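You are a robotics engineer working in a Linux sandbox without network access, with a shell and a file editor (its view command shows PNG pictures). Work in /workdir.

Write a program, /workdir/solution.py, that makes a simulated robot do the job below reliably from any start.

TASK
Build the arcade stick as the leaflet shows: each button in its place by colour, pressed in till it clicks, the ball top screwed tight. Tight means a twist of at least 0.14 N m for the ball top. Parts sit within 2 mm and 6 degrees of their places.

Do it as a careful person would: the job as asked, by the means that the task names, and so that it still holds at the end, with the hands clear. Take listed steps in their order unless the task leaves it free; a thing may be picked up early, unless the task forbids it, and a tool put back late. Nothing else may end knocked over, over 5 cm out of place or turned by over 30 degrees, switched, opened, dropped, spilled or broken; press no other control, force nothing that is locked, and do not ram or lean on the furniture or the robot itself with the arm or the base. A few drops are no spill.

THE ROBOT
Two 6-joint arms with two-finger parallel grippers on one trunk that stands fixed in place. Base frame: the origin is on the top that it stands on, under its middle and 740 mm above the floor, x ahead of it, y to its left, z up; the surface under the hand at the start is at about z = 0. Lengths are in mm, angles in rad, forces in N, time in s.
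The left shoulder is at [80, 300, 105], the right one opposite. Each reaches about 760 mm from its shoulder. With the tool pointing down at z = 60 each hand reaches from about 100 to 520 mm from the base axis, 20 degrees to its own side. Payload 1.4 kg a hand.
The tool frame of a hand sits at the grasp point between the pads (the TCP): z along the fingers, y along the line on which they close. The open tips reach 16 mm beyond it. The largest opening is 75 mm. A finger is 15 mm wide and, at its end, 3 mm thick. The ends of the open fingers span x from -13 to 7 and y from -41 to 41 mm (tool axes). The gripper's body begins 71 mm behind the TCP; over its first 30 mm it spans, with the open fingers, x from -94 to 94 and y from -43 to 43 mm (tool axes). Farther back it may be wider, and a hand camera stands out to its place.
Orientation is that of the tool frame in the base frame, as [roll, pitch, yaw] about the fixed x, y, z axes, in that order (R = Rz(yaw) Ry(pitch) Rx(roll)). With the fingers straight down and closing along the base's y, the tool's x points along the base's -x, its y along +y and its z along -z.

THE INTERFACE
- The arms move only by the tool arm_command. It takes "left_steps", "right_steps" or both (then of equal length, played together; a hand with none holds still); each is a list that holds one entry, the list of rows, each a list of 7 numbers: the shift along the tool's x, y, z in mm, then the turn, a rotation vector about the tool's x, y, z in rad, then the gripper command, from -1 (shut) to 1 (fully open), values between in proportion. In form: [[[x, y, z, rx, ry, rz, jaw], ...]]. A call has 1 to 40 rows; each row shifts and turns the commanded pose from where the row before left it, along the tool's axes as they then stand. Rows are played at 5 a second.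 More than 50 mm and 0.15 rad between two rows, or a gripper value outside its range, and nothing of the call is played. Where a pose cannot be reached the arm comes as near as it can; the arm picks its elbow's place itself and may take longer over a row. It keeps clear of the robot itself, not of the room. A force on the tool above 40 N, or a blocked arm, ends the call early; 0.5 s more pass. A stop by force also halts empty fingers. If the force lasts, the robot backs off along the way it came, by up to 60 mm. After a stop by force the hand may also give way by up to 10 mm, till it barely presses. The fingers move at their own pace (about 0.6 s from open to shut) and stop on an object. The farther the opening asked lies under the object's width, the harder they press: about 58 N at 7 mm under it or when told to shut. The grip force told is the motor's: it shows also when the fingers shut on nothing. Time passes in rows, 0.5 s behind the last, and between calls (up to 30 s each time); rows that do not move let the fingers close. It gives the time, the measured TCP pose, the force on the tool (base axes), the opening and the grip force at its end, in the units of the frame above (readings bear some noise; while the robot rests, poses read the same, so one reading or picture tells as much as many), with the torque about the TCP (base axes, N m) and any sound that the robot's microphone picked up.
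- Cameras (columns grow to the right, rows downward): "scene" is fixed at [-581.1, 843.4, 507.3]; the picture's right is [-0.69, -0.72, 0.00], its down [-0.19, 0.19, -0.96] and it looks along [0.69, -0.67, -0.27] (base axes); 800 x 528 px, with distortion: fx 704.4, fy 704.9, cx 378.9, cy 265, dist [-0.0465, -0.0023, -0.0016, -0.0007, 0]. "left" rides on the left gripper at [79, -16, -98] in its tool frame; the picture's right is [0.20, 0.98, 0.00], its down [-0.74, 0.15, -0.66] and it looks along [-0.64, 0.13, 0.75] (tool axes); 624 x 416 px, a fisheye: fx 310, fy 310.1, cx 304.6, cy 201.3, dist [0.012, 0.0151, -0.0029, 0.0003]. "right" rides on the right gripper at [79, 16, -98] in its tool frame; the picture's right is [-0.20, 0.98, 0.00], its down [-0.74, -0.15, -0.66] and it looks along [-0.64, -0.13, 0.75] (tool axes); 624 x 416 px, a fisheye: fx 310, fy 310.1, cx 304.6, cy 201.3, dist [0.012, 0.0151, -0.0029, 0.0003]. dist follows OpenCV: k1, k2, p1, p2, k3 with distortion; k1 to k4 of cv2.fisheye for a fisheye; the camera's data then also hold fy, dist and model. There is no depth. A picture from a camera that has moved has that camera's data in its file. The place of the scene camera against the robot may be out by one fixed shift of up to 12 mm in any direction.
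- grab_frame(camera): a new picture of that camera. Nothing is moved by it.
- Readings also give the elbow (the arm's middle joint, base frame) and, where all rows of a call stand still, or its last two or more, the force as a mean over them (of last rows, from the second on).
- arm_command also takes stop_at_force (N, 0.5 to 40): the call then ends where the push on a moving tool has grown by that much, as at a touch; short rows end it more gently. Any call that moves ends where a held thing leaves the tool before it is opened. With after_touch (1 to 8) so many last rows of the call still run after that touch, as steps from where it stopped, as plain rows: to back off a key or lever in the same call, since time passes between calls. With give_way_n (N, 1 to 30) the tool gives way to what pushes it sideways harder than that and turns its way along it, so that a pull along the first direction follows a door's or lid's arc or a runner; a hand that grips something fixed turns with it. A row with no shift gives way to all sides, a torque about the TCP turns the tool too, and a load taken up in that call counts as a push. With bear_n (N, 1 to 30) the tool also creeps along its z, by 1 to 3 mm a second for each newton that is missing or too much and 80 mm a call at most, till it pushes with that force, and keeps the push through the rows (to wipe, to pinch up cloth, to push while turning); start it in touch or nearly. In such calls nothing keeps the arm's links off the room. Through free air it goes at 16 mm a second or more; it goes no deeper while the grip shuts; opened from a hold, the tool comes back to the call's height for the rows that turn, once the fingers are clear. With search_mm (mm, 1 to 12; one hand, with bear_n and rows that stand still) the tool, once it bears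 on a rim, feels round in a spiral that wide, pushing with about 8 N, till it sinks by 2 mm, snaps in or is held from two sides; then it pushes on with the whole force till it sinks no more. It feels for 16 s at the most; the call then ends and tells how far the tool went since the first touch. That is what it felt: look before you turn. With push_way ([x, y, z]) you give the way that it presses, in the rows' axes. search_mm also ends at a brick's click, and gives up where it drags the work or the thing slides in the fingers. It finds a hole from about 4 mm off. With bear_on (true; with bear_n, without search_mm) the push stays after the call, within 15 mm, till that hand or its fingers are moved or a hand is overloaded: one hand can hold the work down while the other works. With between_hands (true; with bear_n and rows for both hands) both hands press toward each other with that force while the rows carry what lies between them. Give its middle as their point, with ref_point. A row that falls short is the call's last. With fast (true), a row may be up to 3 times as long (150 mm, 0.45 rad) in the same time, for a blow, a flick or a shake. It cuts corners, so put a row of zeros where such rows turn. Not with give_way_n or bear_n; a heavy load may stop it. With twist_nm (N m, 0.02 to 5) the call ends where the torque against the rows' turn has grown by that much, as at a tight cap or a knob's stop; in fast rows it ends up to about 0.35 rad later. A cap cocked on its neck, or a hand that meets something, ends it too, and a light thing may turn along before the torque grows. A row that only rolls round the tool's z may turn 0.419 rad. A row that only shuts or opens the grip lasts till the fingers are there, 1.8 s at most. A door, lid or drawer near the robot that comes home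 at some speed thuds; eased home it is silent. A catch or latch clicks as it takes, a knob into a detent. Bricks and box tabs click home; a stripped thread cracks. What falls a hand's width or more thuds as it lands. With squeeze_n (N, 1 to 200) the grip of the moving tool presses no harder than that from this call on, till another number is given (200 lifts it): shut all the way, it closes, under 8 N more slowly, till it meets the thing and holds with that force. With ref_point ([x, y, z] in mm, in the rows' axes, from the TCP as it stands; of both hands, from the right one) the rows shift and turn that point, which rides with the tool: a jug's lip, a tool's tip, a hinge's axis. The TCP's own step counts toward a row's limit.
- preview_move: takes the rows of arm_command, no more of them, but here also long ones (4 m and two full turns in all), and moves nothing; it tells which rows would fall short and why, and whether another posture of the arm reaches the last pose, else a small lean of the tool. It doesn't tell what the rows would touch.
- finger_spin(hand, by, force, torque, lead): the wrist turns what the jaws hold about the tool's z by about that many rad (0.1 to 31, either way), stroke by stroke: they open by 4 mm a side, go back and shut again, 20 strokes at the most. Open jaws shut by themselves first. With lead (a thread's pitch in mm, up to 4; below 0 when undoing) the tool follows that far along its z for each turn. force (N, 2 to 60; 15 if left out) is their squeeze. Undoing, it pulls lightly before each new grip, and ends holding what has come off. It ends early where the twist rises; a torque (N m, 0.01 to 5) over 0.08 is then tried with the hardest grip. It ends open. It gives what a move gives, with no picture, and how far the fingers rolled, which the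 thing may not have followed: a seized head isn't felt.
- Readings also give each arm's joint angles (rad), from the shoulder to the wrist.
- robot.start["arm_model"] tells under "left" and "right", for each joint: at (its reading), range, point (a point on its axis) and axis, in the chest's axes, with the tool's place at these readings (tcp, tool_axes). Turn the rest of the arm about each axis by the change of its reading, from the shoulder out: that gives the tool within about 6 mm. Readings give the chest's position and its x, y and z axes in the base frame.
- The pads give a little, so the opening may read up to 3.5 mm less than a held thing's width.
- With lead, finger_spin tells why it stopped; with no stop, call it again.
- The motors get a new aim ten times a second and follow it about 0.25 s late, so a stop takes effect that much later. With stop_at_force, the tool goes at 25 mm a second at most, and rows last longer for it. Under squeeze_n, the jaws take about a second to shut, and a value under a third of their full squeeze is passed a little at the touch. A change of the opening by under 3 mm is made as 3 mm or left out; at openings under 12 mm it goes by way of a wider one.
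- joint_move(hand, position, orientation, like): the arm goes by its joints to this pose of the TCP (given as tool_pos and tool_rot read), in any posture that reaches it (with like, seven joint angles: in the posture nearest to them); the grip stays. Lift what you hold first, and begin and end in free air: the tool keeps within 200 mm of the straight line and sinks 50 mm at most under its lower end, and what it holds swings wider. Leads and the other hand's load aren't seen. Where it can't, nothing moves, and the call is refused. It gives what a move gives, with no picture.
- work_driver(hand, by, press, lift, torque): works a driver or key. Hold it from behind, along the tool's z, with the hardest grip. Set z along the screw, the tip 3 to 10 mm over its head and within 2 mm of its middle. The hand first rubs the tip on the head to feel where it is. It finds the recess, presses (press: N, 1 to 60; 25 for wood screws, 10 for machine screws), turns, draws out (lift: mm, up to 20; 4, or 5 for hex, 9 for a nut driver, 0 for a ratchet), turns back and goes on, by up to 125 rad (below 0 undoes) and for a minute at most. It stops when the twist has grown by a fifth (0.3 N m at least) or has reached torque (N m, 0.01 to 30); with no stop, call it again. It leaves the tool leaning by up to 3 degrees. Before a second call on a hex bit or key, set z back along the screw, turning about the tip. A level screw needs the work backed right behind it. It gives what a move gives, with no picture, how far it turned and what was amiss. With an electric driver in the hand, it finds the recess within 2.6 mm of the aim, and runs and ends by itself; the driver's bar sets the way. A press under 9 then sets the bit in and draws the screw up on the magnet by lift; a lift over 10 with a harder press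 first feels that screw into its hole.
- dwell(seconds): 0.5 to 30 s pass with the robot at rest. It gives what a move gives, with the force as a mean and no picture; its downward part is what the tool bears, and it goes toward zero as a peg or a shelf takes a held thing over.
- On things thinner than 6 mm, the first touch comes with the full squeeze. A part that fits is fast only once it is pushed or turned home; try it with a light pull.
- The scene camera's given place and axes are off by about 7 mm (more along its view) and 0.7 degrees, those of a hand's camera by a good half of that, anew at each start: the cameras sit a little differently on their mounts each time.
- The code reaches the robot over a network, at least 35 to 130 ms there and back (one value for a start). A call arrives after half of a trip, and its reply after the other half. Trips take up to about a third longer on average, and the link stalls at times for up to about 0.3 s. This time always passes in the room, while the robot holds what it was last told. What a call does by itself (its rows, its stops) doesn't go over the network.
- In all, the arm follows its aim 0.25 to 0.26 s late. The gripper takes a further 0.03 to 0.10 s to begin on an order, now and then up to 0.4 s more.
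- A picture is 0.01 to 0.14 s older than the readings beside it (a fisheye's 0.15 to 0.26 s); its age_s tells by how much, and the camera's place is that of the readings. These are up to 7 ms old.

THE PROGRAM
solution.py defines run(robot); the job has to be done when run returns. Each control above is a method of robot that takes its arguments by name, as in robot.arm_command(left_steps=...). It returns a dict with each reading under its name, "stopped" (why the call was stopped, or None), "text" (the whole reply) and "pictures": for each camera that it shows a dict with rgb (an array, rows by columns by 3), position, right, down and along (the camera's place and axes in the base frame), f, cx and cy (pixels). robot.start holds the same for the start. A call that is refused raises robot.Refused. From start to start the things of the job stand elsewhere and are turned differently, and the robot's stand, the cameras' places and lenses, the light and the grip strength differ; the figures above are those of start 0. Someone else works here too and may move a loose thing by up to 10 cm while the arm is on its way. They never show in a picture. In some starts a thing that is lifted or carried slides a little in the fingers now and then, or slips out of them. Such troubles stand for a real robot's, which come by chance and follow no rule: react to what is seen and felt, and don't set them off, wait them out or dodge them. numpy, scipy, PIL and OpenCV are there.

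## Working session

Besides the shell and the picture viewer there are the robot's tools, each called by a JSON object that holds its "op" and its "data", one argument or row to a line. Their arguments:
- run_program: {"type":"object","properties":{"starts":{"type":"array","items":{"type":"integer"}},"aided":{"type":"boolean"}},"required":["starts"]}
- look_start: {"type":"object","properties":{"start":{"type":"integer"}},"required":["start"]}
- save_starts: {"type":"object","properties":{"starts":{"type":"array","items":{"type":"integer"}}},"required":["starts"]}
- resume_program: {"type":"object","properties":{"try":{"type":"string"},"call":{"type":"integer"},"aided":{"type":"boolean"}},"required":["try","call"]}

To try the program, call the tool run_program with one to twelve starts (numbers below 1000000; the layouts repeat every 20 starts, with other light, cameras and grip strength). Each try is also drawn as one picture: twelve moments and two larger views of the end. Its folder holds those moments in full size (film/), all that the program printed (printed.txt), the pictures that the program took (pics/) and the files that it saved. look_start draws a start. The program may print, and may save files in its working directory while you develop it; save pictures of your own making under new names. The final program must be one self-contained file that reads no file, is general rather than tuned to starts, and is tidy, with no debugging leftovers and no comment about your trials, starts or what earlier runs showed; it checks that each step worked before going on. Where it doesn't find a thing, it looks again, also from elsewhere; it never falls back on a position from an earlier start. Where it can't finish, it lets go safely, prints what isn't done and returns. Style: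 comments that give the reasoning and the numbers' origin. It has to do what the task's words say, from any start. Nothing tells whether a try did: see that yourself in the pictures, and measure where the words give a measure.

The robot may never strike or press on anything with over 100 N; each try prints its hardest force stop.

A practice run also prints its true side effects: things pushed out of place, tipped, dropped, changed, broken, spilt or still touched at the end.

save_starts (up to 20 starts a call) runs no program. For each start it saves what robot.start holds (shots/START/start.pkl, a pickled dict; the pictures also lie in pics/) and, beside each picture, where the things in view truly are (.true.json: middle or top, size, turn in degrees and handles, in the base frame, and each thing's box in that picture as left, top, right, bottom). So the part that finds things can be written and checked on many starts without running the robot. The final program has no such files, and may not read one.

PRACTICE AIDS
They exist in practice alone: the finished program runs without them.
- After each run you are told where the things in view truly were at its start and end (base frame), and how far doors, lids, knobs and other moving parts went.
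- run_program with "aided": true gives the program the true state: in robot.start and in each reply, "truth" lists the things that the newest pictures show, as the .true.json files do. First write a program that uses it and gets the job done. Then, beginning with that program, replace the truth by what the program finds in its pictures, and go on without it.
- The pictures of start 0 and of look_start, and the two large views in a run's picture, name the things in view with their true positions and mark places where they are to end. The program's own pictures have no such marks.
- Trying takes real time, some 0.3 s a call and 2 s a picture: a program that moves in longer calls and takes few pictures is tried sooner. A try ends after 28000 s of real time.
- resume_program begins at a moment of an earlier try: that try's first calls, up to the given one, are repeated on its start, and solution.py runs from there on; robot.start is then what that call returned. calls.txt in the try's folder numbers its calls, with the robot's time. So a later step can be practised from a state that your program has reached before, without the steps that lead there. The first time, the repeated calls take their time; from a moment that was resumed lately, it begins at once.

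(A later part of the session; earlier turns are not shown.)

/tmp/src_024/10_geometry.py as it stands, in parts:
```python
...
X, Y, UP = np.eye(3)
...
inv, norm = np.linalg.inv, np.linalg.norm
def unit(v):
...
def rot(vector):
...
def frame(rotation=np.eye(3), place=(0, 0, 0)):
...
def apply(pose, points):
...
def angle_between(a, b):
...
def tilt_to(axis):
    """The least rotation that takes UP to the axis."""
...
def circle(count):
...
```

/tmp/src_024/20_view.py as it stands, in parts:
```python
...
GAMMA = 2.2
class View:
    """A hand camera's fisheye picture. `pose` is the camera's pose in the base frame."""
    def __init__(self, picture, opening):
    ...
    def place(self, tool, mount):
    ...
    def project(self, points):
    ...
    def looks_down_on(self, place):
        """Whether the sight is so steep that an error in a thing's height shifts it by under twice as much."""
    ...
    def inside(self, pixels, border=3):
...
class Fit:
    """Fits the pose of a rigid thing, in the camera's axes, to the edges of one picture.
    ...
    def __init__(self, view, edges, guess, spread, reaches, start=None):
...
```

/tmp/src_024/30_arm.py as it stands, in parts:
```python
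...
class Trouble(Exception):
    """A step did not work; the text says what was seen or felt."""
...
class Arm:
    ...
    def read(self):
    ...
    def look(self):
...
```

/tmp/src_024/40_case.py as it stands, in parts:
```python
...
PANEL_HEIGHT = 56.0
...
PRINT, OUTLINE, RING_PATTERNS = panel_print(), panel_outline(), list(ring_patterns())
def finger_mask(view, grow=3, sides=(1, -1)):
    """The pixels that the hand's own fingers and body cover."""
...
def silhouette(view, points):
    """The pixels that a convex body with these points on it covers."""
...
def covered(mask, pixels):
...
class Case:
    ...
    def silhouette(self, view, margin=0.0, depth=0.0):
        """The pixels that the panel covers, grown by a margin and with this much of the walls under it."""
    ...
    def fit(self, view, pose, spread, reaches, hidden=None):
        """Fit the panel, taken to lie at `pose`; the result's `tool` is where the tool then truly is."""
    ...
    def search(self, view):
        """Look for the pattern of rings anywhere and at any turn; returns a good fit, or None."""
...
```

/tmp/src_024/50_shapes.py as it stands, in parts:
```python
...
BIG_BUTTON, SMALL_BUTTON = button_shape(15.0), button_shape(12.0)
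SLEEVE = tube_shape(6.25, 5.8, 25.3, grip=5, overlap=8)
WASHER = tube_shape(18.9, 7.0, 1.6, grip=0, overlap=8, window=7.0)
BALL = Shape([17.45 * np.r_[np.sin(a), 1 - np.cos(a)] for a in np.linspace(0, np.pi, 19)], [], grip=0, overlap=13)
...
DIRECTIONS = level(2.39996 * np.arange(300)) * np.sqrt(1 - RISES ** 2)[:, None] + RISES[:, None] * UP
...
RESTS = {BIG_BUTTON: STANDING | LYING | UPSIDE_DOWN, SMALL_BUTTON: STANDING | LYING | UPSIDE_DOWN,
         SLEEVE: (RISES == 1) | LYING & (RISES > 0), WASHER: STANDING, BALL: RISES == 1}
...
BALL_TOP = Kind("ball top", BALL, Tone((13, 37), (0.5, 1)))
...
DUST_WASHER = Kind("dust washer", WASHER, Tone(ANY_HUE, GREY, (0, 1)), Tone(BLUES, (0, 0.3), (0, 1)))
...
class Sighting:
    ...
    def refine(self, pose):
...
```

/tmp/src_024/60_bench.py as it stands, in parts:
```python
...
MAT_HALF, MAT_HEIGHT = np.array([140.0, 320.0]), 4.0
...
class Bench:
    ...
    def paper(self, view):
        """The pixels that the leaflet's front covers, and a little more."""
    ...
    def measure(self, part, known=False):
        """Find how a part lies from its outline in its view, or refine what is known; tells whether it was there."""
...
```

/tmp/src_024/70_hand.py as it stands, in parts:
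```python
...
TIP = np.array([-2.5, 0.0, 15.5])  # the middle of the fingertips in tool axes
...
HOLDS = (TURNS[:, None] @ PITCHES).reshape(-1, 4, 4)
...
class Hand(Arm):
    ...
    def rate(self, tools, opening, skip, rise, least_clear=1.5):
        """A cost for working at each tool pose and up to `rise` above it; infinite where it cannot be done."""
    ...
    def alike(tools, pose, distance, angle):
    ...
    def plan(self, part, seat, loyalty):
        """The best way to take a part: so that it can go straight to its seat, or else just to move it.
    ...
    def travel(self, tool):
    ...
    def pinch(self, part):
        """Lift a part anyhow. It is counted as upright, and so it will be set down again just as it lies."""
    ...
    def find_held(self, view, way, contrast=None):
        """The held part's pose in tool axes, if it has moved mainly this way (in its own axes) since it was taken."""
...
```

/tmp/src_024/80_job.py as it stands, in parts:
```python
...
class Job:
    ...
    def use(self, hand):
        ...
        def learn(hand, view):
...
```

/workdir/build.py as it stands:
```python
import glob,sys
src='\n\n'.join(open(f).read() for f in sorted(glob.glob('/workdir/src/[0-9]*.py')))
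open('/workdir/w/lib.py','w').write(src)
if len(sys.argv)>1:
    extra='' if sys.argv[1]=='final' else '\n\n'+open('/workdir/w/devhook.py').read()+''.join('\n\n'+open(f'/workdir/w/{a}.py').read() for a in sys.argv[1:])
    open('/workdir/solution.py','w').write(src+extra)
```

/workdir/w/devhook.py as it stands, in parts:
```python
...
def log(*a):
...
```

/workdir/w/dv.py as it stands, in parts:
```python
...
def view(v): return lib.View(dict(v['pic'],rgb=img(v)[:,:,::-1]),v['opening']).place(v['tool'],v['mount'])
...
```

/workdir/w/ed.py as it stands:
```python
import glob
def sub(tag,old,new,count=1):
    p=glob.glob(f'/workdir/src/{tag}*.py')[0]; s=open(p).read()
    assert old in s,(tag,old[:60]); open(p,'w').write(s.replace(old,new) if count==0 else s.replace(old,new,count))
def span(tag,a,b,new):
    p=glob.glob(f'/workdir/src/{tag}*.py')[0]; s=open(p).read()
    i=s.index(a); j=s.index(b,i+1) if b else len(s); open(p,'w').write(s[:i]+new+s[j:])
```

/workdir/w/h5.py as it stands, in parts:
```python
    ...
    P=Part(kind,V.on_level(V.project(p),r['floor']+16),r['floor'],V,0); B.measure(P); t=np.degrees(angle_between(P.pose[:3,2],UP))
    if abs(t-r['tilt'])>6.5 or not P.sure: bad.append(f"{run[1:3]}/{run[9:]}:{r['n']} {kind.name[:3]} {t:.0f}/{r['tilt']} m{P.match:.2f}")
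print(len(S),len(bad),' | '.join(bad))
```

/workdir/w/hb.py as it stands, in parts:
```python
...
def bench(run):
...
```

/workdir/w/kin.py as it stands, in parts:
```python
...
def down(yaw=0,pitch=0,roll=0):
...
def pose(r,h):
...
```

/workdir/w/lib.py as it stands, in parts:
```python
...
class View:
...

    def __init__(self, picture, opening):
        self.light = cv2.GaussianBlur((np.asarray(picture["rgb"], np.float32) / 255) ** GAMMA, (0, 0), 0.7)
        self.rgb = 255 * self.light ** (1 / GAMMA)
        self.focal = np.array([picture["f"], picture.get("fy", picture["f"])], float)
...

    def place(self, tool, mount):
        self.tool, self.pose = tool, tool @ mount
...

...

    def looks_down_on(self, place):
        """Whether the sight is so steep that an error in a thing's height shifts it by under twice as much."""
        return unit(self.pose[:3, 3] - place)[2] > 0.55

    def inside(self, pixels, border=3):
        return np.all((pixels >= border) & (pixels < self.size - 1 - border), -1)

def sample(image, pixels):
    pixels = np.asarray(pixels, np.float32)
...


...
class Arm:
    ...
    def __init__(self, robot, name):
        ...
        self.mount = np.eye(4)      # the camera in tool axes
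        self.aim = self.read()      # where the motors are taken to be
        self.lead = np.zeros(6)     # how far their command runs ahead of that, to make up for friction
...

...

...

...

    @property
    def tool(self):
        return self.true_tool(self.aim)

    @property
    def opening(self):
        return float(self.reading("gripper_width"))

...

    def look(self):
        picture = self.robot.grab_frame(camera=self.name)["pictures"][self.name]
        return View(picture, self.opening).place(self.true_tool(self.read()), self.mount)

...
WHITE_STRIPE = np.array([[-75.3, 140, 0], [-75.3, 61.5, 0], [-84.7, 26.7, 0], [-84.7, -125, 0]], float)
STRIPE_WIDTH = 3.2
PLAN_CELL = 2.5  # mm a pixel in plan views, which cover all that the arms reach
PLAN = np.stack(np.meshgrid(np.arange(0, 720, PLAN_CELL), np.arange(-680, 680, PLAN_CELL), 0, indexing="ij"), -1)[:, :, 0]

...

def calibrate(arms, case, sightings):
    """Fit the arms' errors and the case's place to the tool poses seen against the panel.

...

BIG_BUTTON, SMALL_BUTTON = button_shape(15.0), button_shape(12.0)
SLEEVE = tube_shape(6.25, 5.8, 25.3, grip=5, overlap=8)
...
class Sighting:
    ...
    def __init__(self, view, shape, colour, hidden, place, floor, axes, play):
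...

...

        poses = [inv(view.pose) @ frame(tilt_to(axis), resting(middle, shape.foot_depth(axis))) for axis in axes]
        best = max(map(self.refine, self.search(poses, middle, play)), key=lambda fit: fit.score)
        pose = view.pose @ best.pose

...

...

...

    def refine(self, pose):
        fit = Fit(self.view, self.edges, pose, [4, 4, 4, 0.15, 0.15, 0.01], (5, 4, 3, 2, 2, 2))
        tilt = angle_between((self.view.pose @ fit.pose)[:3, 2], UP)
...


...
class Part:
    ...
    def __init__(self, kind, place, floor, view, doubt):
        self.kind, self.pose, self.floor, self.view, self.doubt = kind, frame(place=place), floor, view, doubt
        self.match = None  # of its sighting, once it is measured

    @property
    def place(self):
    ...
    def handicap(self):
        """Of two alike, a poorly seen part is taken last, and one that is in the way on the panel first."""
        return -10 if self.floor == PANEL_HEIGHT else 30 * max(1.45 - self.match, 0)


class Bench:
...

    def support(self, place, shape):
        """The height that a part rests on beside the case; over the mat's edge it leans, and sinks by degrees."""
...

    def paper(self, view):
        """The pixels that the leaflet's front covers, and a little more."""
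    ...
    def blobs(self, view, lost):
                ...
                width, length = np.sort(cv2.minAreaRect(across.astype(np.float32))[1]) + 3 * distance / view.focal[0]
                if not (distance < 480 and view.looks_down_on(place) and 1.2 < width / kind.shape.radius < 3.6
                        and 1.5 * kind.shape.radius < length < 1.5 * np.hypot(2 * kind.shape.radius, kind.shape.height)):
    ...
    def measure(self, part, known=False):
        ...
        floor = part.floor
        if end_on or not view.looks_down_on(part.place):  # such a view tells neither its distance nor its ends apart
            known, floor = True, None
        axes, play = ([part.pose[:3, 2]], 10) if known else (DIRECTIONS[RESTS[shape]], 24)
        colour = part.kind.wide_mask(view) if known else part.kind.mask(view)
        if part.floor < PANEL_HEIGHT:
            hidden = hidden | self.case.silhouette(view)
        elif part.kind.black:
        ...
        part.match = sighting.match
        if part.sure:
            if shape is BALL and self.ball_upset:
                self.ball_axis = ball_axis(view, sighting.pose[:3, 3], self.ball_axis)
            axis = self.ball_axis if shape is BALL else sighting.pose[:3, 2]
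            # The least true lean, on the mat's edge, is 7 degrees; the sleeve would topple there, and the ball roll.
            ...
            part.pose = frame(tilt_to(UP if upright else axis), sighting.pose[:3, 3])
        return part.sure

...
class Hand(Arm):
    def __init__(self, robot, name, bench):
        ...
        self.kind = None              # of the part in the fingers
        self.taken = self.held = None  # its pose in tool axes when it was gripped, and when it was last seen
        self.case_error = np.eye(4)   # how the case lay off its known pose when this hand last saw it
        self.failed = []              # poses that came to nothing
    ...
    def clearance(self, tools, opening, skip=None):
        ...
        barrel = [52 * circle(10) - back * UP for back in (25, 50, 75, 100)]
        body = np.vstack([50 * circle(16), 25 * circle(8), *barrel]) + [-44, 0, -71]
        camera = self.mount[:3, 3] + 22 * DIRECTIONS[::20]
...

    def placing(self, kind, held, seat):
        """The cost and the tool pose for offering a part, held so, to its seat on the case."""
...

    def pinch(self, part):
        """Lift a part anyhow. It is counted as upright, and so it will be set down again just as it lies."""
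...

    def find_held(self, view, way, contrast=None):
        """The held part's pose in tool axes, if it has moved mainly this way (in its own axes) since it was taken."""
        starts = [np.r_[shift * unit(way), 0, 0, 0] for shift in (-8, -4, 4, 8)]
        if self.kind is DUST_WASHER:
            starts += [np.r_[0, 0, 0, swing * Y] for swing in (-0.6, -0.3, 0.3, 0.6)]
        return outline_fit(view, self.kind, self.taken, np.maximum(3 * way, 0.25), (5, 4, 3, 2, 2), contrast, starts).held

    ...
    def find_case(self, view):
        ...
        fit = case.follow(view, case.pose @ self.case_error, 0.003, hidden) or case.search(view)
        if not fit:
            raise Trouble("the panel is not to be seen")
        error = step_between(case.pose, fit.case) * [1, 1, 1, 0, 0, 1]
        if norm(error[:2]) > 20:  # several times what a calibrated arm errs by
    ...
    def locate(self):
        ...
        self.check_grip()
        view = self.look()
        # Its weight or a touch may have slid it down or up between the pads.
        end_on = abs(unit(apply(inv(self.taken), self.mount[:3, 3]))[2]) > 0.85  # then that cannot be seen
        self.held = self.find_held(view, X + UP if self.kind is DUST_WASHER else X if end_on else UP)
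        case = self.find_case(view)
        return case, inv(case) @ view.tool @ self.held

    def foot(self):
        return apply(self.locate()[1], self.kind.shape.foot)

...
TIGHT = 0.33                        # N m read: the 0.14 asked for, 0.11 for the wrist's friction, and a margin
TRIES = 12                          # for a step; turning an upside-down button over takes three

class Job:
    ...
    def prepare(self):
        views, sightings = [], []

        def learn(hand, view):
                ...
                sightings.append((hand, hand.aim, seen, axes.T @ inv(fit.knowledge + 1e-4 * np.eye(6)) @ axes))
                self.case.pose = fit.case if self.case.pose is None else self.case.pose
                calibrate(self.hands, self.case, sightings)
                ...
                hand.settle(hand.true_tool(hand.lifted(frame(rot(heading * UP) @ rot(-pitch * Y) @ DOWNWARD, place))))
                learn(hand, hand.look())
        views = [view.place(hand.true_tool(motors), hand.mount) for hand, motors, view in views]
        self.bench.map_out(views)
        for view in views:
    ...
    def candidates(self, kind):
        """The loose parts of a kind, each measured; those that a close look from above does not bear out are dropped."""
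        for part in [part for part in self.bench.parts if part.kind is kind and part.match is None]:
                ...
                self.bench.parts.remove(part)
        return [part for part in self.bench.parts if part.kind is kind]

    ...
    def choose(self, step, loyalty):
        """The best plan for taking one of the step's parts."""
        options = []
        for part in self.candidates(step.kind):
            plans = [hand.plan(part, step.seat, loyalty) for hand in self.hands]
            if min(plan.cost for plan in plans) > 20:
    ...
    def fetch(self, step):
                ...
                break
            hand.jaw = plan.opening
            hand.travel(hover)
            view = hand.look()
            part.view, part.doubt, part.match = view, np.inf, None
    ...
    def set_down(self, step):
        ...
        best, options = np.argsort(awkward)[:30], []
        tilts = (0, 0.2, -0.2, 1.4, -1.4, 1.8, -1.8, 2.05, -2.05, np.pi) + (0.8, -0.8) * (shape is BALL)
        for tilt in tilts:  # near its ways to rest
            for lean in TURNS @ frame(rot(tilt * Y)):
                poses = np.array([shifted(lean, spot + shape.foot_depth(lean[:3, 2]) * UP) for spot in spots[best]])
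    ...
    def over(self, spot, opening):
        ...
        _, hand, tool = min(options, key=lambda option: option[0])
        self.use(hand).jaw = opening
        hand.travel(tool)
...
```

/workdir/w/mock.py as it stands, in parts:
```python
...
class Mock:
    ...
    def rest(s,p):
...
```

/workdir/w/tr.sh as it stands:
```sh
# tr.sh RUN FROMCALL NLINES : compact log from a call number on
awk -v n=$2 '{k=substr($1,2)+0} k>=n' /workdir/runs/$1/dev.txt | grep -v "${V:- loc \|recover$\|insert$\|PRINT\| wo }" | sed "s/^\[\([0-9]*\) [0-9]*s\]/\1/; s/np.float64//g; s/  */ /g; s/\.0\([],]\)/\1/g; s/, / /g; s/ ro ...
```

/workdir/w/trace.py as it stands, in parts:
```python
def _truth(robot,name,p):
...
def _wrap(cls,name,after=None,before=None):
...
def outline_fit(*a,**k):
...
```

```bash
cd /workdir/w; cat > /tmp/e.py <<'E'
from ed import *
# colour cast
span('20','    def __init__(self, picture, opening):','    def place(self','''    def __init__(self, picture, opening, cast=1.0):
        self.light = cv2.GaussianBlur((np.asarray(picture["rgb"], np.float32) / 255) ** GAMMA, (0, 0), 0.7)
        self.focal = np.array([picture["f"], picture.get("fy", picture["f"])], float)
        self.centre = np.array([picture["cx"], picture["cy"]], float)
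        self.bending = np.r_[np.asarray(picture["dist"], float)[3::-1], 1.0]
        self.size = np.array(self.light.shape[1::-1])
        self.opening = opening
        self.pose = self.tool = np.eye(4)
        self.balance(cast)

    def balance(self, cast):
        """Work out the colours, with the camera's colour cast taken out of them."""
        self.rgb = 255 * self.light ** (1 / GAMMA) / np.float32(cast)
        hue, saturation, value = cv2.split(cv2.cvtColor(self.rgb, cv2.COLOR_RGB2HSV))
        # Saturation is damped in the dark, where it is mostly grain. Brightness is told against that of
        # the picture's coloured parts, the table and the mat, so that the exposure drops out.
        saturation *= value / np.maximum(value, 80)
        self.tones = hue, saturation, value / np.median(np.r_[self.rgb[..., 1][saturation > 0.25], 100])
        return self

''')
sub('20','''    def looks_down_on(self, place):
        """Whether the sight is so steep that an error in a thing's height shifts it by under twice as much."""
        return unit(self.pose[:3, 3] - place)[2] > 0.55

''','')
sub('20','''def sample(image, pixels):''','''def looks_down(camera, place):
    """Whether the sight from a camera pose is so steep that an error in height shifts a thing by under twice as much."""
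    return unit(camera[:3, 3] - place)[2] > 0.55


def sample(image, pixels):''')
sub('60','view.looks_down_on(place)','looks_down(view.pose, place)')
sub('60','not view.looks_down_on(part.place)','not looks_down(view.pose, part.place)')
sub('30','''        self.aim = self.read()      #''','''        self.cast = np.ones(3)      # how much too strong the camera shows red, green and blue
        self.aim = self.read()      #''')
sub('30','return View(picture, self.opening).place(','return View(picture, self.opening, self.cast).place(')
sub('40','''STRIPE_WIDTH = 3.2
''','''STRIPE_WIDTH = 3.2
PRINT_COLOUR = np.array([0.975, 0.995, 1.03])  # the print's white is a little bluish
''')
sub('40','''def calibrate(arms''','''def colour_cast(view, case):
    """The camera's colour cast, from the white print of the case at this pose."""
    pixels = view.project(apply(case, PRINT[0] + 1.3 * PRINT[1]))
    pixels = pixels[view.inside(pixels) & ~covered(finger_mask(view), pixels)]
    white = np.median(sample(view.rgb, pixels[None])[0], 0)
    return white / white.mean() / PRINT_COLOUR


def calibrate(arms''')
sub('80','views, sightings = [], []','views, sightings, casts = [], [], {hand: [hand.cast] for hand in self.hands}')
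sub('80','''                self.case.pose = fit.case if''','''                casts[hand].append(colour_cast(view, fit.case))
                self.case.pose = fit.case if''')
sub('80','''                learn(hand, hand.look())
        views = [view.place(''','''                learn(hand, hand.look())
            hand.cast = np.median(casts[hand], 0)
        views = [view.balance(hand.cast).place(''')
# phantoms
sub('60','''        self.match = None  # of its sighting, once it is measured
''','''        self.match = None       # of its sighting, once it is measured
        self.confirmed = False  # whether a close look has borne it out
''')
sub('60','''        """Of two alike, a poorly seen part is taken last, and one that is in the way on the panel first."""
        return -10 if self.floor == PANEL_HEIGHT else 30 * max(1.45 - self.match, 0)''','''        """Of two alike, a poorly seen part is taken last, and a button that is in the way on the panel first."""
        return -10 if self.floor == PANEL_HEIGHT and not self.kind.black else 30 * max(1.45 - self.match, 0)''')
span('80','''        """The loose parts of a kind, each measured''','''        return [part for part in self.bench.parts if part.kind is kind]''','''        """The loose parts of a kind, each measured; those that a close look does not bear out are dropped."""
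        for part in [part for part in self.bench.parts if part.kind is kind and part.match is None]:
            close = norm(part.place - part.view.pose[:3, 3]) < 220
            if self.bench.measure(part):
                part.confirmed |= close
            elif close and (looks_down(part.view.pose, part.place) or not part.confirmed):
                self.bench.parts.remove(part)
''')
sub('70','''        if not fit:
            raise''','''        if not fit:
            self.failed.append(self.tool)
            raise''')
# body
sub('70','body = np.vstack([50 * circle(16), 25 * circle(8), *barrel]) + [-44, 0, -71]','body = np.vstack([circle(16) * [60, 48, 0] - 10 * X, 25 * circle(8), *barrel]) + [-44, 0, -71]')
sub('80','''        tilts = (0, 0.2, -0.2, 1.4, -1.4, 1.8, -1.8, 2.05, -2.05, np.pi) + (0.8, -0.8) * (shape is BALL)
        for tilt in tilts:  # near its ways to rest
''','''        # Near its ways to rest. A button rights itself from 0.5 rad, and the ball rolls back onto its flat.
        tilts = np.array([0.2, 1.4, 1.8, 2.05] + {BALL: [0.8], SLEEVE: [], WASHER: []}.get(shape, [0.38]))
        for tilt in (0, *tilts, *-tilts, np.pi):
''')
sub('80','TRIES = 12                          # for a step; turning an upside-down button over takes three','TRIES = 20                          # for a step; turning an upside-down part over takes three to five')
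E
PYTHONPATH=. python3 /tmp/e.py; grep -n "confirmed\|looks_down" ../src/*.py | cut -c1-140
```

```text
../src/20_view.py:60:def looks_down(camera, place):
../src/60_bench.py:31:        self.confirmed = False  # whether a close look has borne it out
../src/60_bench.py:129:                if not (distance < 480 and looks_down(view.pose, place) and 1.2 < width / kind.shape.radius < 3.6
../src/60_bench.py:209:        if end_on or not looks_down(view.pose, part.place):  # such a view tells neither its distance nor its ends ap
../src/80_job.py:75:                part.confirmed |= close
../src/80_job.py:76:            elif close and (looks_down(part.view.pose, part.place) or not part.confirmed):
```

```bash
cd /workdir/w; cat > /tmp/e.py <<'E'
from ed import *
span('80','''            close = norm(part.place''','''                self.bench.parts.remove(part)''','''            if not self.bench.measure(part) and part.close and (looks_down(part.view.pose, part.place) or not part.confirmed):
''')
sub('60','''    @property
    def sure(self):''','''    @property
    def close(self):
        return norm(self.place - self.view.pose[:3, 3]) < 220

    @property
    def sure(self):''')
sub('70','''    def placing(self, kind, held, seat):''','''    def poising(self, place, opening):
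        """The cost and the tool pose for holding the fingertips at a place, pointing more or less down."""
        tools = frame(place=place) @ HOLDS[HOLDS[:, 2, 2] < -0.7] @ frame(place=-TIP)
        cost = self.rate(tools, opening, place, 8) + 0.1 * ~self.alike(tools, self.tool, 60, 0.15)
        return cost.min(), tools[cost.argmin()]

    def placing(self, kind, held, seat):''')
span('80','''        options = []
        for hand in self.hands:
            place = apply''','''        self.use(hand).jaw = opening''','''        options = [(*hand.poising(apply(self.case.pose @ hand.case_error, spot), opening), hand) for hand in self.hands]
        cost, tool, hand = min(options, key=lambda option: option[0] + 0.3 * (option[2] is not self.hand))
        if cost == np.inf:
            raise Trouble("no hand can get over its place")
''')
sub('80','''            hand.jaw = plan.opening
            hand.travel(hover)
''','''            hand.jaw, vantage = plan.opening, hover
            if not (part.confirmed or looks_down(hover @ hand.mount, part.place)):  # first a look from above
                cost, above = hand.poising(part.place + 50 * UP, plan.opening)
                vantage = above if cost < np.inf else hover
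            hand.travel(vantage)
''')
# tilt
sub('50','''        best = max(map(self.refine, self.search(poses, middle, play)), key=lambda fit: fit.score)
''','''        fits = [self.refine(pose, 0.15) for pose in self.search(poses, middle, play)]
        if axes[0][2] > 0.999:  # most parts stand square, so a lean has to explain clearly more of the edges
            fits.append(self.refine(self.search(poses[:1], middle, play)[0], 0.015))
            fits[-1].score += 0.25 * abs(fits[-1].score)
        best = max(fits, key=lambda fit: fit.score)
''')
sub('50','''    def refine(self, pose):
        fit = Fit(self.view, self.edges, pose, [4, 4, 4, 0.15, 0.15, 0.01], (5, 4, 3, 2, 2, 2))''','''    def refine(self, pose, swing):
        fit = Fit(self.view, self.edges, pose, [4, 4, 4, swing, swing, 0.01], (5, 4, 3, 2, 2, 2))''')
sub('60','''        axes, play = ([part.pose[:3, 2]], 10) if known else (DIRECTIONS[RESTS[shape]], 24)
''','''        askew = part.floor == PANEL_HEIGHT and shape in BUTTONS  # it may hang in a hole
        axes, play = ([part.pose[:3, 2]], 10) if known else (DIRECTIONS[RESTS[shape] | askew], 24)
''')
sub('50','BIG_BUTTON, SMALL_BUTTON = button','BIG_BUTTON, SMALL_BUTTON = BUTTONS = button')
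sub('60','''        if part.sure:
            if shape is BALL''','''        if part.sure:
            part.confirmed |= part.close
            if shape is BALL''')
E
PYTHONPATH=. python3 /tmp/e.py; cd ..; python3 build.py; cd w; (python3 h5.py 0 2 & python3 h5.py 1 2; wait) 2>&1 | tail -5
```

```text
400 16 18/106:297 tea 0/0 m0.86 | 18/112:109 tea 8/0 m1.37 | 18/118:110 tea 21/14 m1.32 | 23/143:321 pur 168/180 m1.59 | 23/148:279 pur 93/85 m0.99 | 23/148:366 pur 95/85 m1.58 | 23/149:221 yel 94/85 m1.86 | 24/150:570 pur 94/85 m1.31 | 24/150:712 tea 95/85 m1.32 | 24/151:644 tea 93/85 m1.28 | 24/152:107 whi 0/91 m1.29 | 24/154:405 pur 37/30 m1.48 | 24/155:300 red 13/0 m1.77 | 24/156:282 red 22/0 m1.38 | 24/159:295 pur 19/12 m1.54 | 24/159:447 pur 0/85 m0.86
400 19 18/101:210 pur 10/17 m1.43 | 18/106:110 tea 0/17 m1.54 | 18/106:87 red 22/0 m1.22 | 18/114:307 tea 92/85 m1.45 | 23/148:192 pur 8/15 m1.32 | 23/148:289 pur 96/85 m1.51 | 24/150:88 whi 94/86 m1.48 | 24/150:130 whi 95/85 m1.74 | 24/150:314 red 0/15 m1.50 | 24/150:435 red 94/85 m1.56 | 24/151:62 whi 0/0 m1.14 | 24/151:542 yel 7/0 m1.56 | 24/151:656 tea 94/85 m1.30 | 24/154:377 pur 0/35 m0.31 | 24/154:499 pur 43/35 m1.36 | 24/157:515 tea 92/85 m1.22 | 24/158:166 tea 0/14 m1.16 | 24/158:381 pur 100/85 m1.35 | 24/159:371 pur 178/168 m1.64
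```

```bash
cd /workdir/w; cat > /tmp/e.py <<'E'
from ed import *
sub('50','0.25 * abs(fits[-1].score)','0.1 * abs(fits[-1].score)')
span('60','''    def support(self, place, shape):''','''    def paper(self''','''    def beyond_mat(self, place):
        return np.max(np.abs(apply(inv(self.mat), place)[:2]) - MAT_HALF)

    def support(self, place, shape):
        """The height that a part rests on beside the case; over the mat's edge it leans, and sinks by degrees."""
        return np.interp(self.beyond_mat(place), [-2, shape.radius - 3, shape.radius], [MAT_HEIGHT, MAT_HEIGHT / 2, 0])

    def at_rest(self, part, seen):
        """The axis of a part that is seen at this pose. Pictures tell a lean poorly, and a flat floor allows none."""
        shape, axis = part.kind.shape, self.ball_axis if part.kind is BALL_TOP else seen[:3, 2]
        flat = part.floor < PANEL_HEIGHT and not 0 < self.beyond_mat(seen[:3, 3]) < shape.radius + 2
        # The least true lean, on the mat's edge, is 7 degrees; the sleeve would topple there, and the ball roll.
        if angle_between(axis, UP) < {SLEEVE: 0.5, BALL: 0.3, WASHER: 0.09}.get(shape, 0.5 if flat else 0.09):
            return UP
        if flat and shape in BUTTONS and abs(axis[2]) < 0.3:  # it lies on its foot and its wider flange
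            return unit(unit(axis * [1, 1, 0]) + 0.085 * UP)
        return axis

''')
span('60','''            axis = self.ball_axis if shape is BALL else sighting''','''        return part.sure''','''            part.pose = frame(tilt_to(self.at_rest(part, sighting.pose)), sighting.pose[:3, 3])
''')
E
PYTHONPATH=. python3 /tmp/e.py; cd ..; python3 build.py; cd w; sed -i 's/m{P.match:.2f}")/m{P.match:.2f} b{B.beyond_mat(P.place):.0f}")/' h5.py; (python3 h5.py 0 2 & python3 h5.py 1 2; wait) 2>&1 | tail -5; V="loc \|wo " W=130 sh tr.sh 024_start152 60 60 | grep -v "travel\|insert\|PRINT\|recover" | head -40
```

```text
400 8 18/106:297 tea 0/0 m0.86 b56 | 18/118:110 tea 21/14 m1.32 b7 | 23/143:321 pur 168/180 m1.59 b-81 | 23/149:221 yel 94/85 m1.86 b14 | 24/152:107 whi 0/91 m1.31 b-17 | 24/154:405 pur 37/30 m1.48 b-130 | 24/159:295 pur 19/12 m1.54 b9 | 24/159:447 pur 0/85 m0.86 b59
400 9 18/101:210 pur 10/17 m1.43 b7 | 18/106:110 tea 0/17 m1.54 b3 | 23/148:192 pur 8/15 m1.32 b6 | 24/150:314 red 0/15 m1.50 b3 | 24/151:62 whi 0/0 m1.14 b-65 | 24/154:377 pur 0/35 m0.31 b-127 | 24/154:499 pur 43/35 m1.36 b-115 | 24/158:166 tea 0/14 m1.16 b7 | 24/159:371 pur 178/168 m1.64 b38
62 meas dust v62 d191 True 1.50 [253 307 12] tilt 1/0 err [0.9 0.5 0.4]
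62 meas white v62 d167 True 1.63 [378 359 21] tilt 0/0 err [0.5 0.6 0.8]
62 meas shaft v62 d200 True 1.73 [486 337 16] tilt 2/0 err [1.1 0.6 -0.7]
64 meas white v64 d141 True 1.31 [378 359 21] tilt 0/0 err [0.4 0.7 0.6]
67 grip 25.4 moved [0.6 -0 0.1] 0.68 [-2.8 -0 17.4] [-0.1 0 -1] F [0.5 -0.2 -1.5]
77 in_place True [66. 22. -7.]
80 > [411.5 112.4 77.6] F [-2 1 15.7] M [-0.01 0.01 0.03] w 0.0 41.5 ['heard: snap'] 
81 pressed
81 ===== white button 1 t 144.1
84 meas white v84 d152 True 1.60 [524 -148 17] tilt 0/0 err [0.7 0.2 1]
86 meas white v86 d131 True 1.27 [523 -149 17] tilt 2/0 err [0.3 -0.2 1.1]
89 grip 25.6 moved [-3 0.3 -0.3] 0.67 [5.7 0.3 14.2] [-0.39 0 -0.92] F [-1.3 0.4 -1.2]
90 > [485.6 -54.6 146.6] F [0.3 -0.4 -0.3] M [0 0.02 0.04] w 52.6 0.1 ['heard: thud'] 
90 DROPPED at [492 -53 145]
95 meas white v95 d394 True 1.69 [491 -32 17] tilt 89/91 err [0.2 0.6 1.2]
105 in_place False [66. 22. -8.]
107 meas white v107 d141 True 1.49 [489 -32 15] tilt 95/91 err [-2.2 -0.4 -1]
109 meas white v109 d143 False 1.12 [489 -32 15] tilt 4/91 err [-2.2 0 -1]
109 SEARCH
114 meas white v114 d393 True 1.75 [490 -31 17] tilt 97/91 err [1.6 0.3 1.4]
124 meas white v124 d138 True 1.51 [486 -32 16] tilt 103/91 err [-5.3 0.7 -0.2]
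126 meas white v126 d156 False 0.81 [486 -32 16] tilt 19/91 err [-5.4 0.2 -0.2]
126 TROUBLE in fetch none is to be seen where a hand can take it
131 meas white v131 d395 True 1.77 [490 -31 17] tilt 97/91 err [1.7 0.2 1.4]
141 in_place False [66. 22. -8.]
143 meas white v143 d140 False 1.13 [490 -31 17] tilt 4/91 err [-1.2 1.2 1.4]
143 SEARCH
148 meas white v148 d393 True 1.76 [490 -31 17] tilt 98/91 err [1.8 0 1.3]
158 meas white v158 d142 False 1.11 [490 -31 17] tilt 3/91 err [-1.1 1.4 1.3]
158 SEARCH
163 meas white v163 d394 True 1.78 [490 -31 17] tilt 93/91 err [1.8 0.3 1.3]
174 meas white v174 d154 False 1.17 [490 -31 17] tilt 11/91 err [-1.4 1.2 1.3]
174 TROUBLE in fetch none is to be seen where a hand can take it
174 FAILED
175 ===== teal button 2 t 305.8
175 meas teal v10 d336 True 1.19 [374 276 20] tilt 17/0 err [-0.4 0 0.2]
175 meas teal v10 d358 True 1.67 [486 283 20] tilt 7/0 err [0.2 0.3 0]
```

```bash
cd /workdir; python3 w/pc.py 024_start152:95:491,-32,17 024_start152:107:490,-32,16 024_start152:109:490,-32,16 024_start152:143:490,-32,16 024_start152:174:490,-32,16 018_start106:110:0,0,0 2>&1 | tail -3; cat w/pc.py
```

```text
"""pc.py run:n:x,y,z ... : crops round a place"""
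import sys; from dv import *; from lib import *
ims=[]; C={}
for a in sys.argv[1:]:
    run,n,p=a.split(':'); D=C.setdefault(run,None) or load(run); C[run]=D; v=D['by'][int(n)]; V=view(v); im=img(v)
    uv=V.project(np.array([[float(x) for x in p.split(',')]]))[0]; c=crop(im,uv,80,2)
    for r in D['rec']:
        if r['what']=='measure' and r['n']==int(n):
            kind=[k for k in KINDS if k.name==r['kind']][0]; draw(c,V,kind.shape,inv(V.pose)@r['raw'],uv,80,2)
    cv2.putText(c,run[-3:]+':'+n,(5,312),0,.5,(255,255,255)); ims.append(c)
while len(ims)%4: ims.append(0*ims[0])
cv2.imwrite('o.png',np.vstack([np.hstack(ims[i:i+4]) for i in range(0,len(ims),4)]))
```

View /workdir/w/o.png

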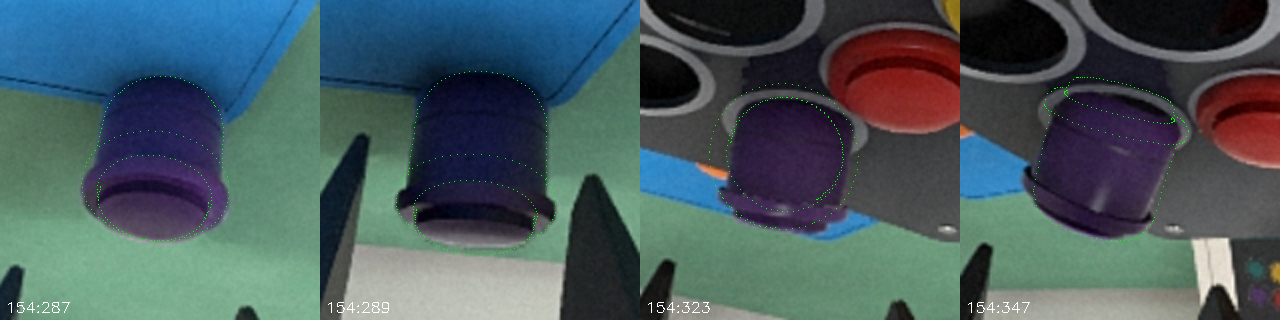

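```bash
cd /workdir; ls -la o.png w/o.png; mv -f o.png w/o2.png 2>/dev/null; ls w/o2.png
```

```text
-rw-r--r-- 1 agent agent 753685 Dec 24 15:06 o.png
-rw-r--r-- 1 agent agent 505928 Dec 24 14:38 w/o.png
w/o2.png
```

View /workdir/w/o2.png

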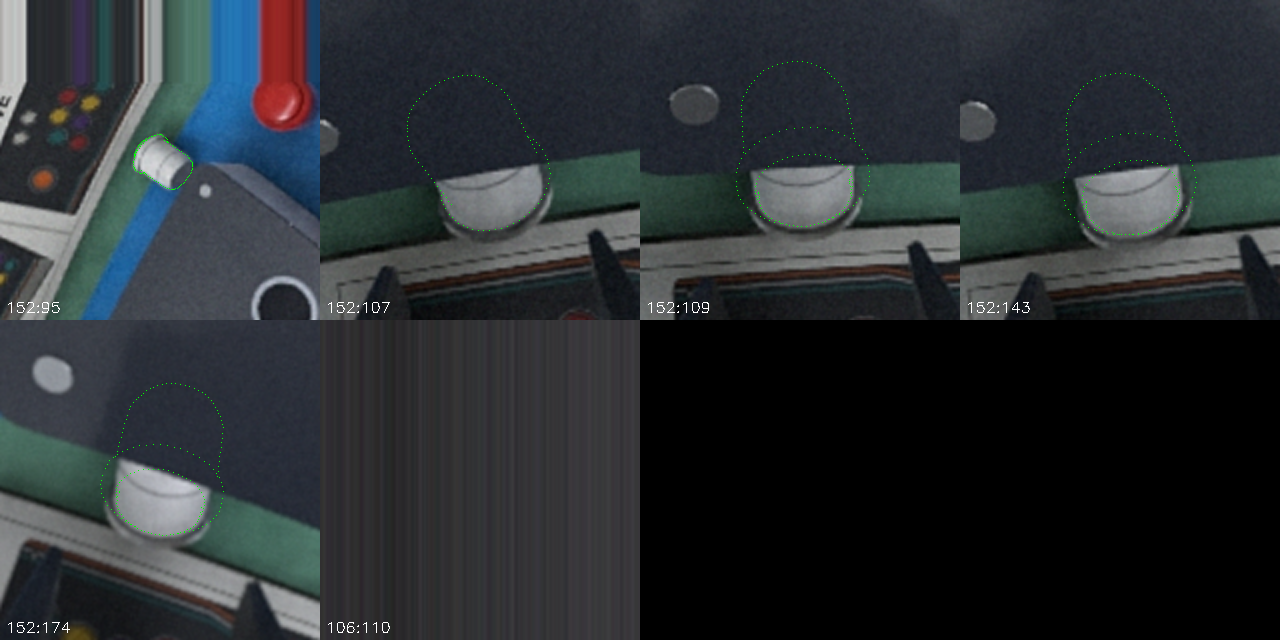

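```bash
cd /workdir/w; cat > /tmp/e.py <<'E'
from ed import *
sub('60','''            known, floor = True, None
''','''            known, floor = True, None
        # Half of a lying part, with the rest behind the case, looks much like half of a standing one.
        known |= abs(part.pose[2, 2]) < 0.7 and part.floor < PANEL_HEIGHT and covered(
            self.case.silhouette(view, 8), view.project(part.place))
''')
span('70','''        self.taken = self.held
        self.taken = self.held = self.find_held''','''    def pinch(self''','''        view = self.look()
        fit = self.find_held(view, self.held, way, differing)
        if kind.shape in BUTTONS and fit.share < 0.7:  # its lean may have been misjudged
            leans = [self.held @ frame(rot(lean * Y)) for lean in (-0.3, -0.15, 0.15, 0.3)]
            other = max((self.find_held(view, lean, way, differing) for lean in leans), key=lambda fit: fit.share)
            fit = other if other.share > fit.share + 0.2 else fit
        self.taken = self.held = fit.held

''')
span('70','''    def find_held(self, view, way''','''        starts = [''','''    def find_held(self, view, pose, way, contrast=None):
        """Fit the held part, which has moved mainly this way (in its own axes) from a pose in tool axes."""
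''')
sub('70','return outline_fit(view, self.kind, self.taken, np.maximum(3 * way, 0.25), (5, 4, 3, 2, 2), contrast, starts).held','return outline_fit(view, self.kind, pose, np.maximum(3 * way, 0.25), (5, 4, 3, 2, 2), contrast, starts)')
sub('70','''        self.held = self.find_held(view, X + UP if self.kind is DUST_WASHER else X if end_on else UP)''','''        way = X + UP if self.kind is DUST_WASHER else X if end_on else UP
        self.held = self.find_held(view, self.taken, way).held''')
E
PYTHONPATH=. python3 /tmp/e.py; cd ..; cat >> w/trace.py <<'E'
_FH=[]
_wrap(Hand,'find_held',lambda s,r,*a:len(a)==4 and _FH.append(round(r.share,2)))
def _pu(s,r,*a):
    if len(_FH)>1: log(' LEANS',s.kind.name,_FH,'true',(_truth(s.robot,s.kind.name,apply(inv(s.bench.case.pose)@s.tool,s.held[:3,3]))[1] or {}).get('tilt'),'now',round(np.degrees(angle_between((s.tool@s.held)[:3,2],UP))))
_wrap(Hand,'pick_up',_pu,before=lambda *a:_FH.clear())
E
python3 build.py trace drop dall; cat w/m.sh; N=12 timeout 500 sh w/m.sh 3 lying slip 2>&1 | tail -14 | cut -c1-200
```

```text
export OMP_NUM_THREADS=1 OPENBLAS_NUM_THREADS=1
cd /workdir/w; timeout 550 python3 mock.py "$@" 2>&1 | tail -${N:-8}
FAILED yellow button 8 1383
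FAILED shaft sleeve None 1677
MOCK 3 undone [('sleeve', None), ('washer', None), ('yellow', None)] sim 2806s pics 695 cpu 425s
```

```bash
cd /workdir/w; ls -t /tmp/*/dev.txt dev.txt ../dev.txt 2>/dev/null | head -2; F=$(ls -t /tmp/*/dev.txt dev.txt ../dev.txt 2>/dev/null | head -1); grep "PRINT\|FAILED\|LEANS\|Traceback" $F | sed 's/^\[\([0-9]*\) [0-9]*s\]/\1/' | grep -v "on purpose" | cut -c1-110 | head -50
```

```text
(no output)
```

```bash
cd /workdir/w; grep -n "chdir\|mkdir\|makedirs" mock.py; tail -25 mock.py | cut -c1-220
```

```text
111:    n=int(sys.argv[1]); d=f'/workdir/runs/m{n}'; os.system(f'rm -rf {d}; mkdir -p {d}/pics'); os.chdir(d); m=Mock(n,sys.argv[2:]); G={}
        im[np.all(np.abs(at(4)[...,:2])<[140,320],-1)]=(35,110,175)
        def poly(P,c,hull=False):
            if not hull: P=np.vstack([np.linspace(p,q,12) for p,q in zip(P,np.roll(P,-1,0))])
            if (apply(inv(v.pose),P)[:,2]<0).all(): return
            px=(v.project(P)*16).astype(np.int32); cv2.fillPoly(im,[cv2.convexHull(px) if hull else px],tuple(map(float,c)),cv2.LINE_8,4)
        poly(s.leaf+np.array([[0,-210,0],[0,210,0],[96,210,265],[96,-210,265]]),(200,192,175))
        def box():
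            C=np.array([[1,1,0],[1,-1,0],[-1,-1,0],[-1,1,0]])*[95,145,0]+s.case
            for p,q in zip(C,np.roll(C,-1,0)): poly(np.array([p,q,q-52*UP,p-52*UP]),(75,90,105))
            g=at(56); m=np.all(np.abs(g[...,:2])<[95,145],-1); im[m]=cv2.remap(s.tex,(g[...,1]+145)*8-.5,(g[...,0]+95)*8-.5,cv2.INTER_LINEAR,borderMode=1)[m]
        def part(p):
            d=norm(p.pose[:3,3]-e); G=p.shape.rings(48); G=G*(1-.45*d/310/np.array([p.shape.radius]*2+[p.shape.height/2])); G=apply(p.pose,G)
            if isinstance(p.at,int): G[...,2]=np.maximum(G[...,2],56)
            for k in sorted(range(len(G)-1),key=lambda k:-norm(G[k:k+2].mean((0,1))-e)): poly(G[k:k+2].reshape(-1,3),np.array(COL[p.c])*(1 if p.c=='ball' else [.8,.8,.8,.9,1,.85,.7,1,1][k]),True)
            if p.c=='washer': poly(apply(p.pose,7*circle(30)+.8*UP),(35,110,175) if p.pose[2,3]<40 else (75,75,75),True)
        P=sorted(s.parts,key=lambda p:-norm(p.pose[:3,3]-e))
        [part(p) for p in P if p.pose[2,3]<45]; box(); [part(p) for p in P if p.pose[2,3]>=45]
        im[L.finger_mask(v,0)>0]=45
        im=cv2.GaussianBlur((im/255).astype(np.float32)**2.2,(0,0),.7)**(1/2.2)*255; pic['rgb']=np.clip(im+s.rng.normal(size=(416,624,1))*2,0,255).astype(np.uint8)
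        s.k+=1; cv2.imwrite(f'pics/{s.k:03d}_{camera}.png',pic['rgb'][...,::-1])
        return dict(s.reply(),pictures={camera:pic})
if __name__=='__main__':
    n=int(sys.argv[1]); d=f'/workdir/runs/m{n}'; os.system(f'rm -rf {d}; mkdir -p {d}/pics'); os.chdir(d); m=Mock(n,sys.argv[2:]); G={}
    exec(compile(open('/workdir/solution.py').read(),'/workdir/solution.py','exec'),G); t=time.time(); G['run'](m)
    print('MOCK',n,'undone',[(p.c,p.at) for p in m.parts if not p.done],f'sim {m.t:.0f}s pics {m.k} cpu {time.time()-t:.0f}s')
```

```bash
cd /workdir; grep "PRINT\|FAILED\|LEANS\|Traceback" runs/m3/dev.txt | sed 's/^\[\([0-9]*\) [0-9]*s\]/\1/' | grep -v "on purpose" | cut -c1-100 | awk '{k=$0; sub(/^[0-9]+ /,"",k); if(k!=p) print; p=k}' | head -40
```

```text
154  LEANS white button [np.float64(0.65), np.float64(0.43), np.float64(0.57), np.float64(0.52), np.
168  LEANS white button [np.float64(0.64), np.float64(0.41), np.float64(0.56), np.float64(0.6), np.f
192  LEANS white button [np.float64(0.69), np.float64(0.48), np.float64(0.6), np.float64(0.56), np.f
204  LEANS white button [np.float64(0.53), np.float64(0.47), np.float64(0.84), np.float64(0.29), np.
300 PRINT yellow button: the right arm stopped: the held thing left the tool
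327 PRINT yellow button: the left arm stopped: the held thing left the tool
378 PRINT yellow button: the right arm stopped: the held thing left the tool
484  LEANS purple button [np.float64(0.49), np.float64(0.43), np.float64(0.68), np.float64(0.44), np
679  LEANS purple button [np.float64(0.59), np.float64(0.58), np.float64(0.86), np.float64(0.39), np
679 PRINT purple button: held as it is, it cannot be brought to its place
696 PRINT purple button: the right arm stopped: the held thing left the tool
718  LEANS purple button [np.float64(0.66), np.float64(0.4), np.float64(0.45), np.float64(0.86), np.
721 PRINT purple button: the right arm stopped: the held thing left the tool
782 PRINT red button: the left arm stopped: the held thing left the tool
834 PRINT purple button: the left arm stopped: the held thing left the tool
949  LEANS yellow button [np.float64(0.69), np.float64(0.55), np.float64(0.72), np.float64(0.6), np.
977 PRINT yellow button: the right arm stopped: the held thing left the tool
999 PRINT yellow button: the jaws are empty
1383 FAILED
1440  LEANS teal button [np.float64(0.63), np.float64(0.53), np.float64(0.87), np.float64(0.46), np.
1455 PRINT teal button: the left arm stopped: the held thing left the tool
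1629 PRINT shaft sleeve: none is to be seen where a hand can take it
1677 FAILED
1713 PRINT dust washer: the left arm stopped: the held thing left the tool
1884 PRINT The arcade stick is built.
```

```bash
cd /workdir; sed -i 's/_FH.append(round(r.share,2))/_FH.append(round(float(r.share),2))/' w/trace.py; W=110 sh w/tr.sh m3 977 42; echo; W=110 sh w/tr.sh m3 1505 14; grep LEANS runs/m3/dev.txt | sed 's/np.float64//g; s/[()]//g' | cut -c1-110
```

```text
977 TROUBLE in travel the right arm stopped: the held thing left the tool
990 travel R [263 -134 95] pitch 0.30 j6 -0.4
992 in_place False [ 17. -33. -7.5]
992 meas yello v982 d365 True 1.81 [296 -242 20] tilt 90/90 err [0.1 0.2 -0.2]
992 travel R [298 -243 63] pitch -0.10 j6 -0.7
994 meas yello v994 d165 True 1.88 [297 -241 20] tilt 90/90 err [0.8 0.9 -0.4]
996 meas yello v996 d136 True 1.91 [297 -241 21] tilt 90/90 err [0.9 1.2 0.1]
999 TROUBLE in fetch the jaws are empty
1012 travel R [268 -139 95] pitch 0.30 j6 0.6
1014 in_place False [ 17. -33. -7.5]
1014 meas yello v1004 d366 True 1.85 [296 -242 20] tilt 90/90 err [0.3 0.3 -0.2]
1014 travel R [289 -249 61] pitch 0.30 roll 0.24 j6 -0.7
1016 meas yello v1016 d159 True 1.88 [297 -241 20] tilt 89/90 err [0.6 0.9 -0.6]
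1018 meas yello v1018 d136 True 1.82 [297 -241 20] tilt 90/90 err [0.6 1 -0.4]
1021 TROUBLE in fetch the jaws are empty
1034 travel R [264 -131 96] pitch 0.20 j6 -0.9
1036 in_place False [ 17. -33. -7.5]
1036 meas yello v1026 d365 True 1.81 [296 -241 20] tilt 90/90 err [0.2 0.1 -0.1]
1036 travel R [291 -250 64] pitch -0.50 roll 0.22 j6 -0.2
1038 meas yello v1038 d173 True 1.86 [298 -241 20] tilt 90/90 err [1.4 0.8 0]
1040 meas yello v1040 d141 True 1.91 [298 -241 20] tilt 90/90 err [1.6 0.9 0.1]
1043 TROUBLE in fetch the jaws are empty
1056 travel R [271 -138 95] pitch 0.20 j6 1.1
1058 in_place False [ 17. -33. -7.5]
1058 meas yello v1048 d365 True 1.82 [296 -242 20] tilt 90/90 err [0.2 0.4 -0.1]
1058 travel R [298 -243 63] pitch -0.10 j6 -0.7
1060 meas yello v1060 d164 True 1.88 [297 -241 20] tilt 89/90 err [0.7 0.8 -0.2]
1062 meas yello v1062 d137 True 1.89 [298 -241 20] tilt 89/90 err [1.1 1.2 -0.4]
1065 TROUBLE in fetch the jaws are empty
1078 travel R [266 -129 96] pitch 0.20 j6 -1.4
1080 in_place False [ 17. -33. -7.5]
1080 meas yello v1070 d366 True 1.83 [296 -241 20] tilt 90/90 err [0.1 -0.1 -0.2]
1080 travel R [290 -249 61] pitch 0.30 roll 0.24 j6 -0.6
1082 meas yello v1082 d157 True 1.88 [297 -241 20] tilt 90/90 err [0.5 0.9 -0.3]
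1084 meas yello v1084 d137 True 1.84 [297 -241 20] tilt 90/90 err [1 1.1 -0.4]
1087 TROUBLE in fetch the jaws are empty
1100 travel R [273 -136 95] pitch 0.20 j6 1.7
1102 in_place False [ 17. -33. -7.5]
1102 meas yello v1092 d365 True 1.84 [296 -242 20] tilt 90/90 err [0 0.1 -0.1]
1102 travel R [286 -241 59] pitch 0.40 j6 -0.3
1104 meas yello v1104 d159 True 1.89 [296 -241 20] tilt 91/90 err [0.4 0.7 -0]
1104 travel R [292 -249 64] pitch -0.50 roll 0.22 j6 -0.2

1506 grip 32.4 moved [-0.7 0 -0.7] 0.89 [-8.9 0 15.6] [0.65 0 -0.76] F [0 0 0]
1506 travel L [265 -168 101] pitch -0.70 j6 1.7
1528 travel L [254 -166 94] pitch 0.50 j6 0.6
1530 in_place True [ -31. -107. -7.5]
1530 travel L [255 -166 86] pitch 0.40 j6 0.6
1533 > [247.9 -168.1 84.9] F [0 0 (11.5)] M [0 0 0] w 0.0 0 ['heard: snap'] 
1534 pressed
1534 ===== shaft sleeve None t 2254.6
1534 travel L [258 124 60] pitch 0.20 j6 0.4
1536 meas shaft v1536 d155 True 1.84 [261 124 17] tilt 0/180 err [0.1 -0.4 -0]
1538 meas shaft v1538 d132 True 1.86 [262 124 16] tilt 0/180 err [0.4 -0.4 -0.2]
1541 grip 12.1 moved [-0.1 0.1 -0] 0.94 [-1.2 0.1 12.8] [-0.2 -0 -0.98] F [0 0 0]
1542 DROPPED at [278 68 149]
1542 TROUBLE in insert dropped on purpose
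[154 32s]  LEANS white button [0.65, 0.43, 0.57, 0.52, 0.45] true 180 now 180
[168 38s]  LEANS white button [0.64, 0.41, 0.56, 0.6, 0.47] true 180 now 180
[192 47s]  LEANS white button [0.69, 0.48, 0.6, 0.56, 0.54] true 179 now 179
[204 53s]  LEANS white button [0.53, 0.47, 0.84, 0.29, 0.3] true 90 now 94
[484 137s]  LEANS purple button [0.49, 0.43, 0.68, 0.44, 0.55] true 90 now 85
[679 244s]  LEANS purple button [0.59, 0.58, 0.86, 0.39, 0.26] true 90 now 94
[718 252s]  LEANS purple button [0.66, 0.4, 0.45, 0.86, 0.63] true 90 now 85
[949 309s]  LEANS yellow button [0.69, 0.55, 0.72, 0.6, 0.32] true 90 now 85
[1440 381s]  LEANS teal button [0.63, 0.53, 0.87, 0.46, 0.42] true 90 now 94
```

```bash
cd /workdir; W=110 sh w/tr.sh m3 1543 12; grep -n "grasp_force" w/mock.py | cut -c1-260; cd w; cat > /tmp/e.py <<'E'
from ed import *
sub('70','for lean in (-0.3, -0.15, 0.15, 0.3)]','for lean in np.linspace(-0.32, 0.32, 9)]')
E
PYTHONPATH=. python3 /tmp/e.py; cd ..; python3 build.py trace drop dall; python3 -m pyflakes w/lib.py 2>&1 | head
```

```text
1555 travel L [285 30 130] pitch 0.30 j6 0.1
1557 in_place False [-18.1 149.4 -39.4]
1557 SEARCH
1581 meas shaft v1581 d413 True 1.37 [270 -141 62] tilt 86/180 err [-224.3 -36.2 45.7]
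1583 travel R [272 -139 103] pitch 0.00 j6 -0.1
1585 meas shaft v1585 d161 False 0.93 [270 -141 62] tilt 82/180 err [-128.5 -187.3 45.7]
1585 SEARCH
1588 meas shaft v1588 d316 True 1.21 [269 -132 62] tilt 82/180 err [-108.8 189.3 45.7]
1599 travel L [265 -124 126] pitch 0.40 j6 0.1
1601 meas shaft v1601 d166 False 0.97 [269 -132 62] tilt 89/180 err [185.8 -114.5 45.7]
1601 SEARCH
1617 meas shaft v1617 d316 True 1.21 [269 -132 62] tilt 82/180 err [-109.4 189 45.7]
46:            T=a.chain(a.q)[0]; r.update({h+'_tool_pos':T[:3,3].round(1).tolist(),h+'_tool_rot':L.Rotation.from_matrix(T[:3,:3]).as_euler('xyz').round(3).tolist(),h+'_gripper_width':round(a.w,1),h+'_wrist_force':[0,0,round(a.F,1)],h+'_moment':[0,0,a.M],h+'_g
python3.13: No module named pyflakes
```

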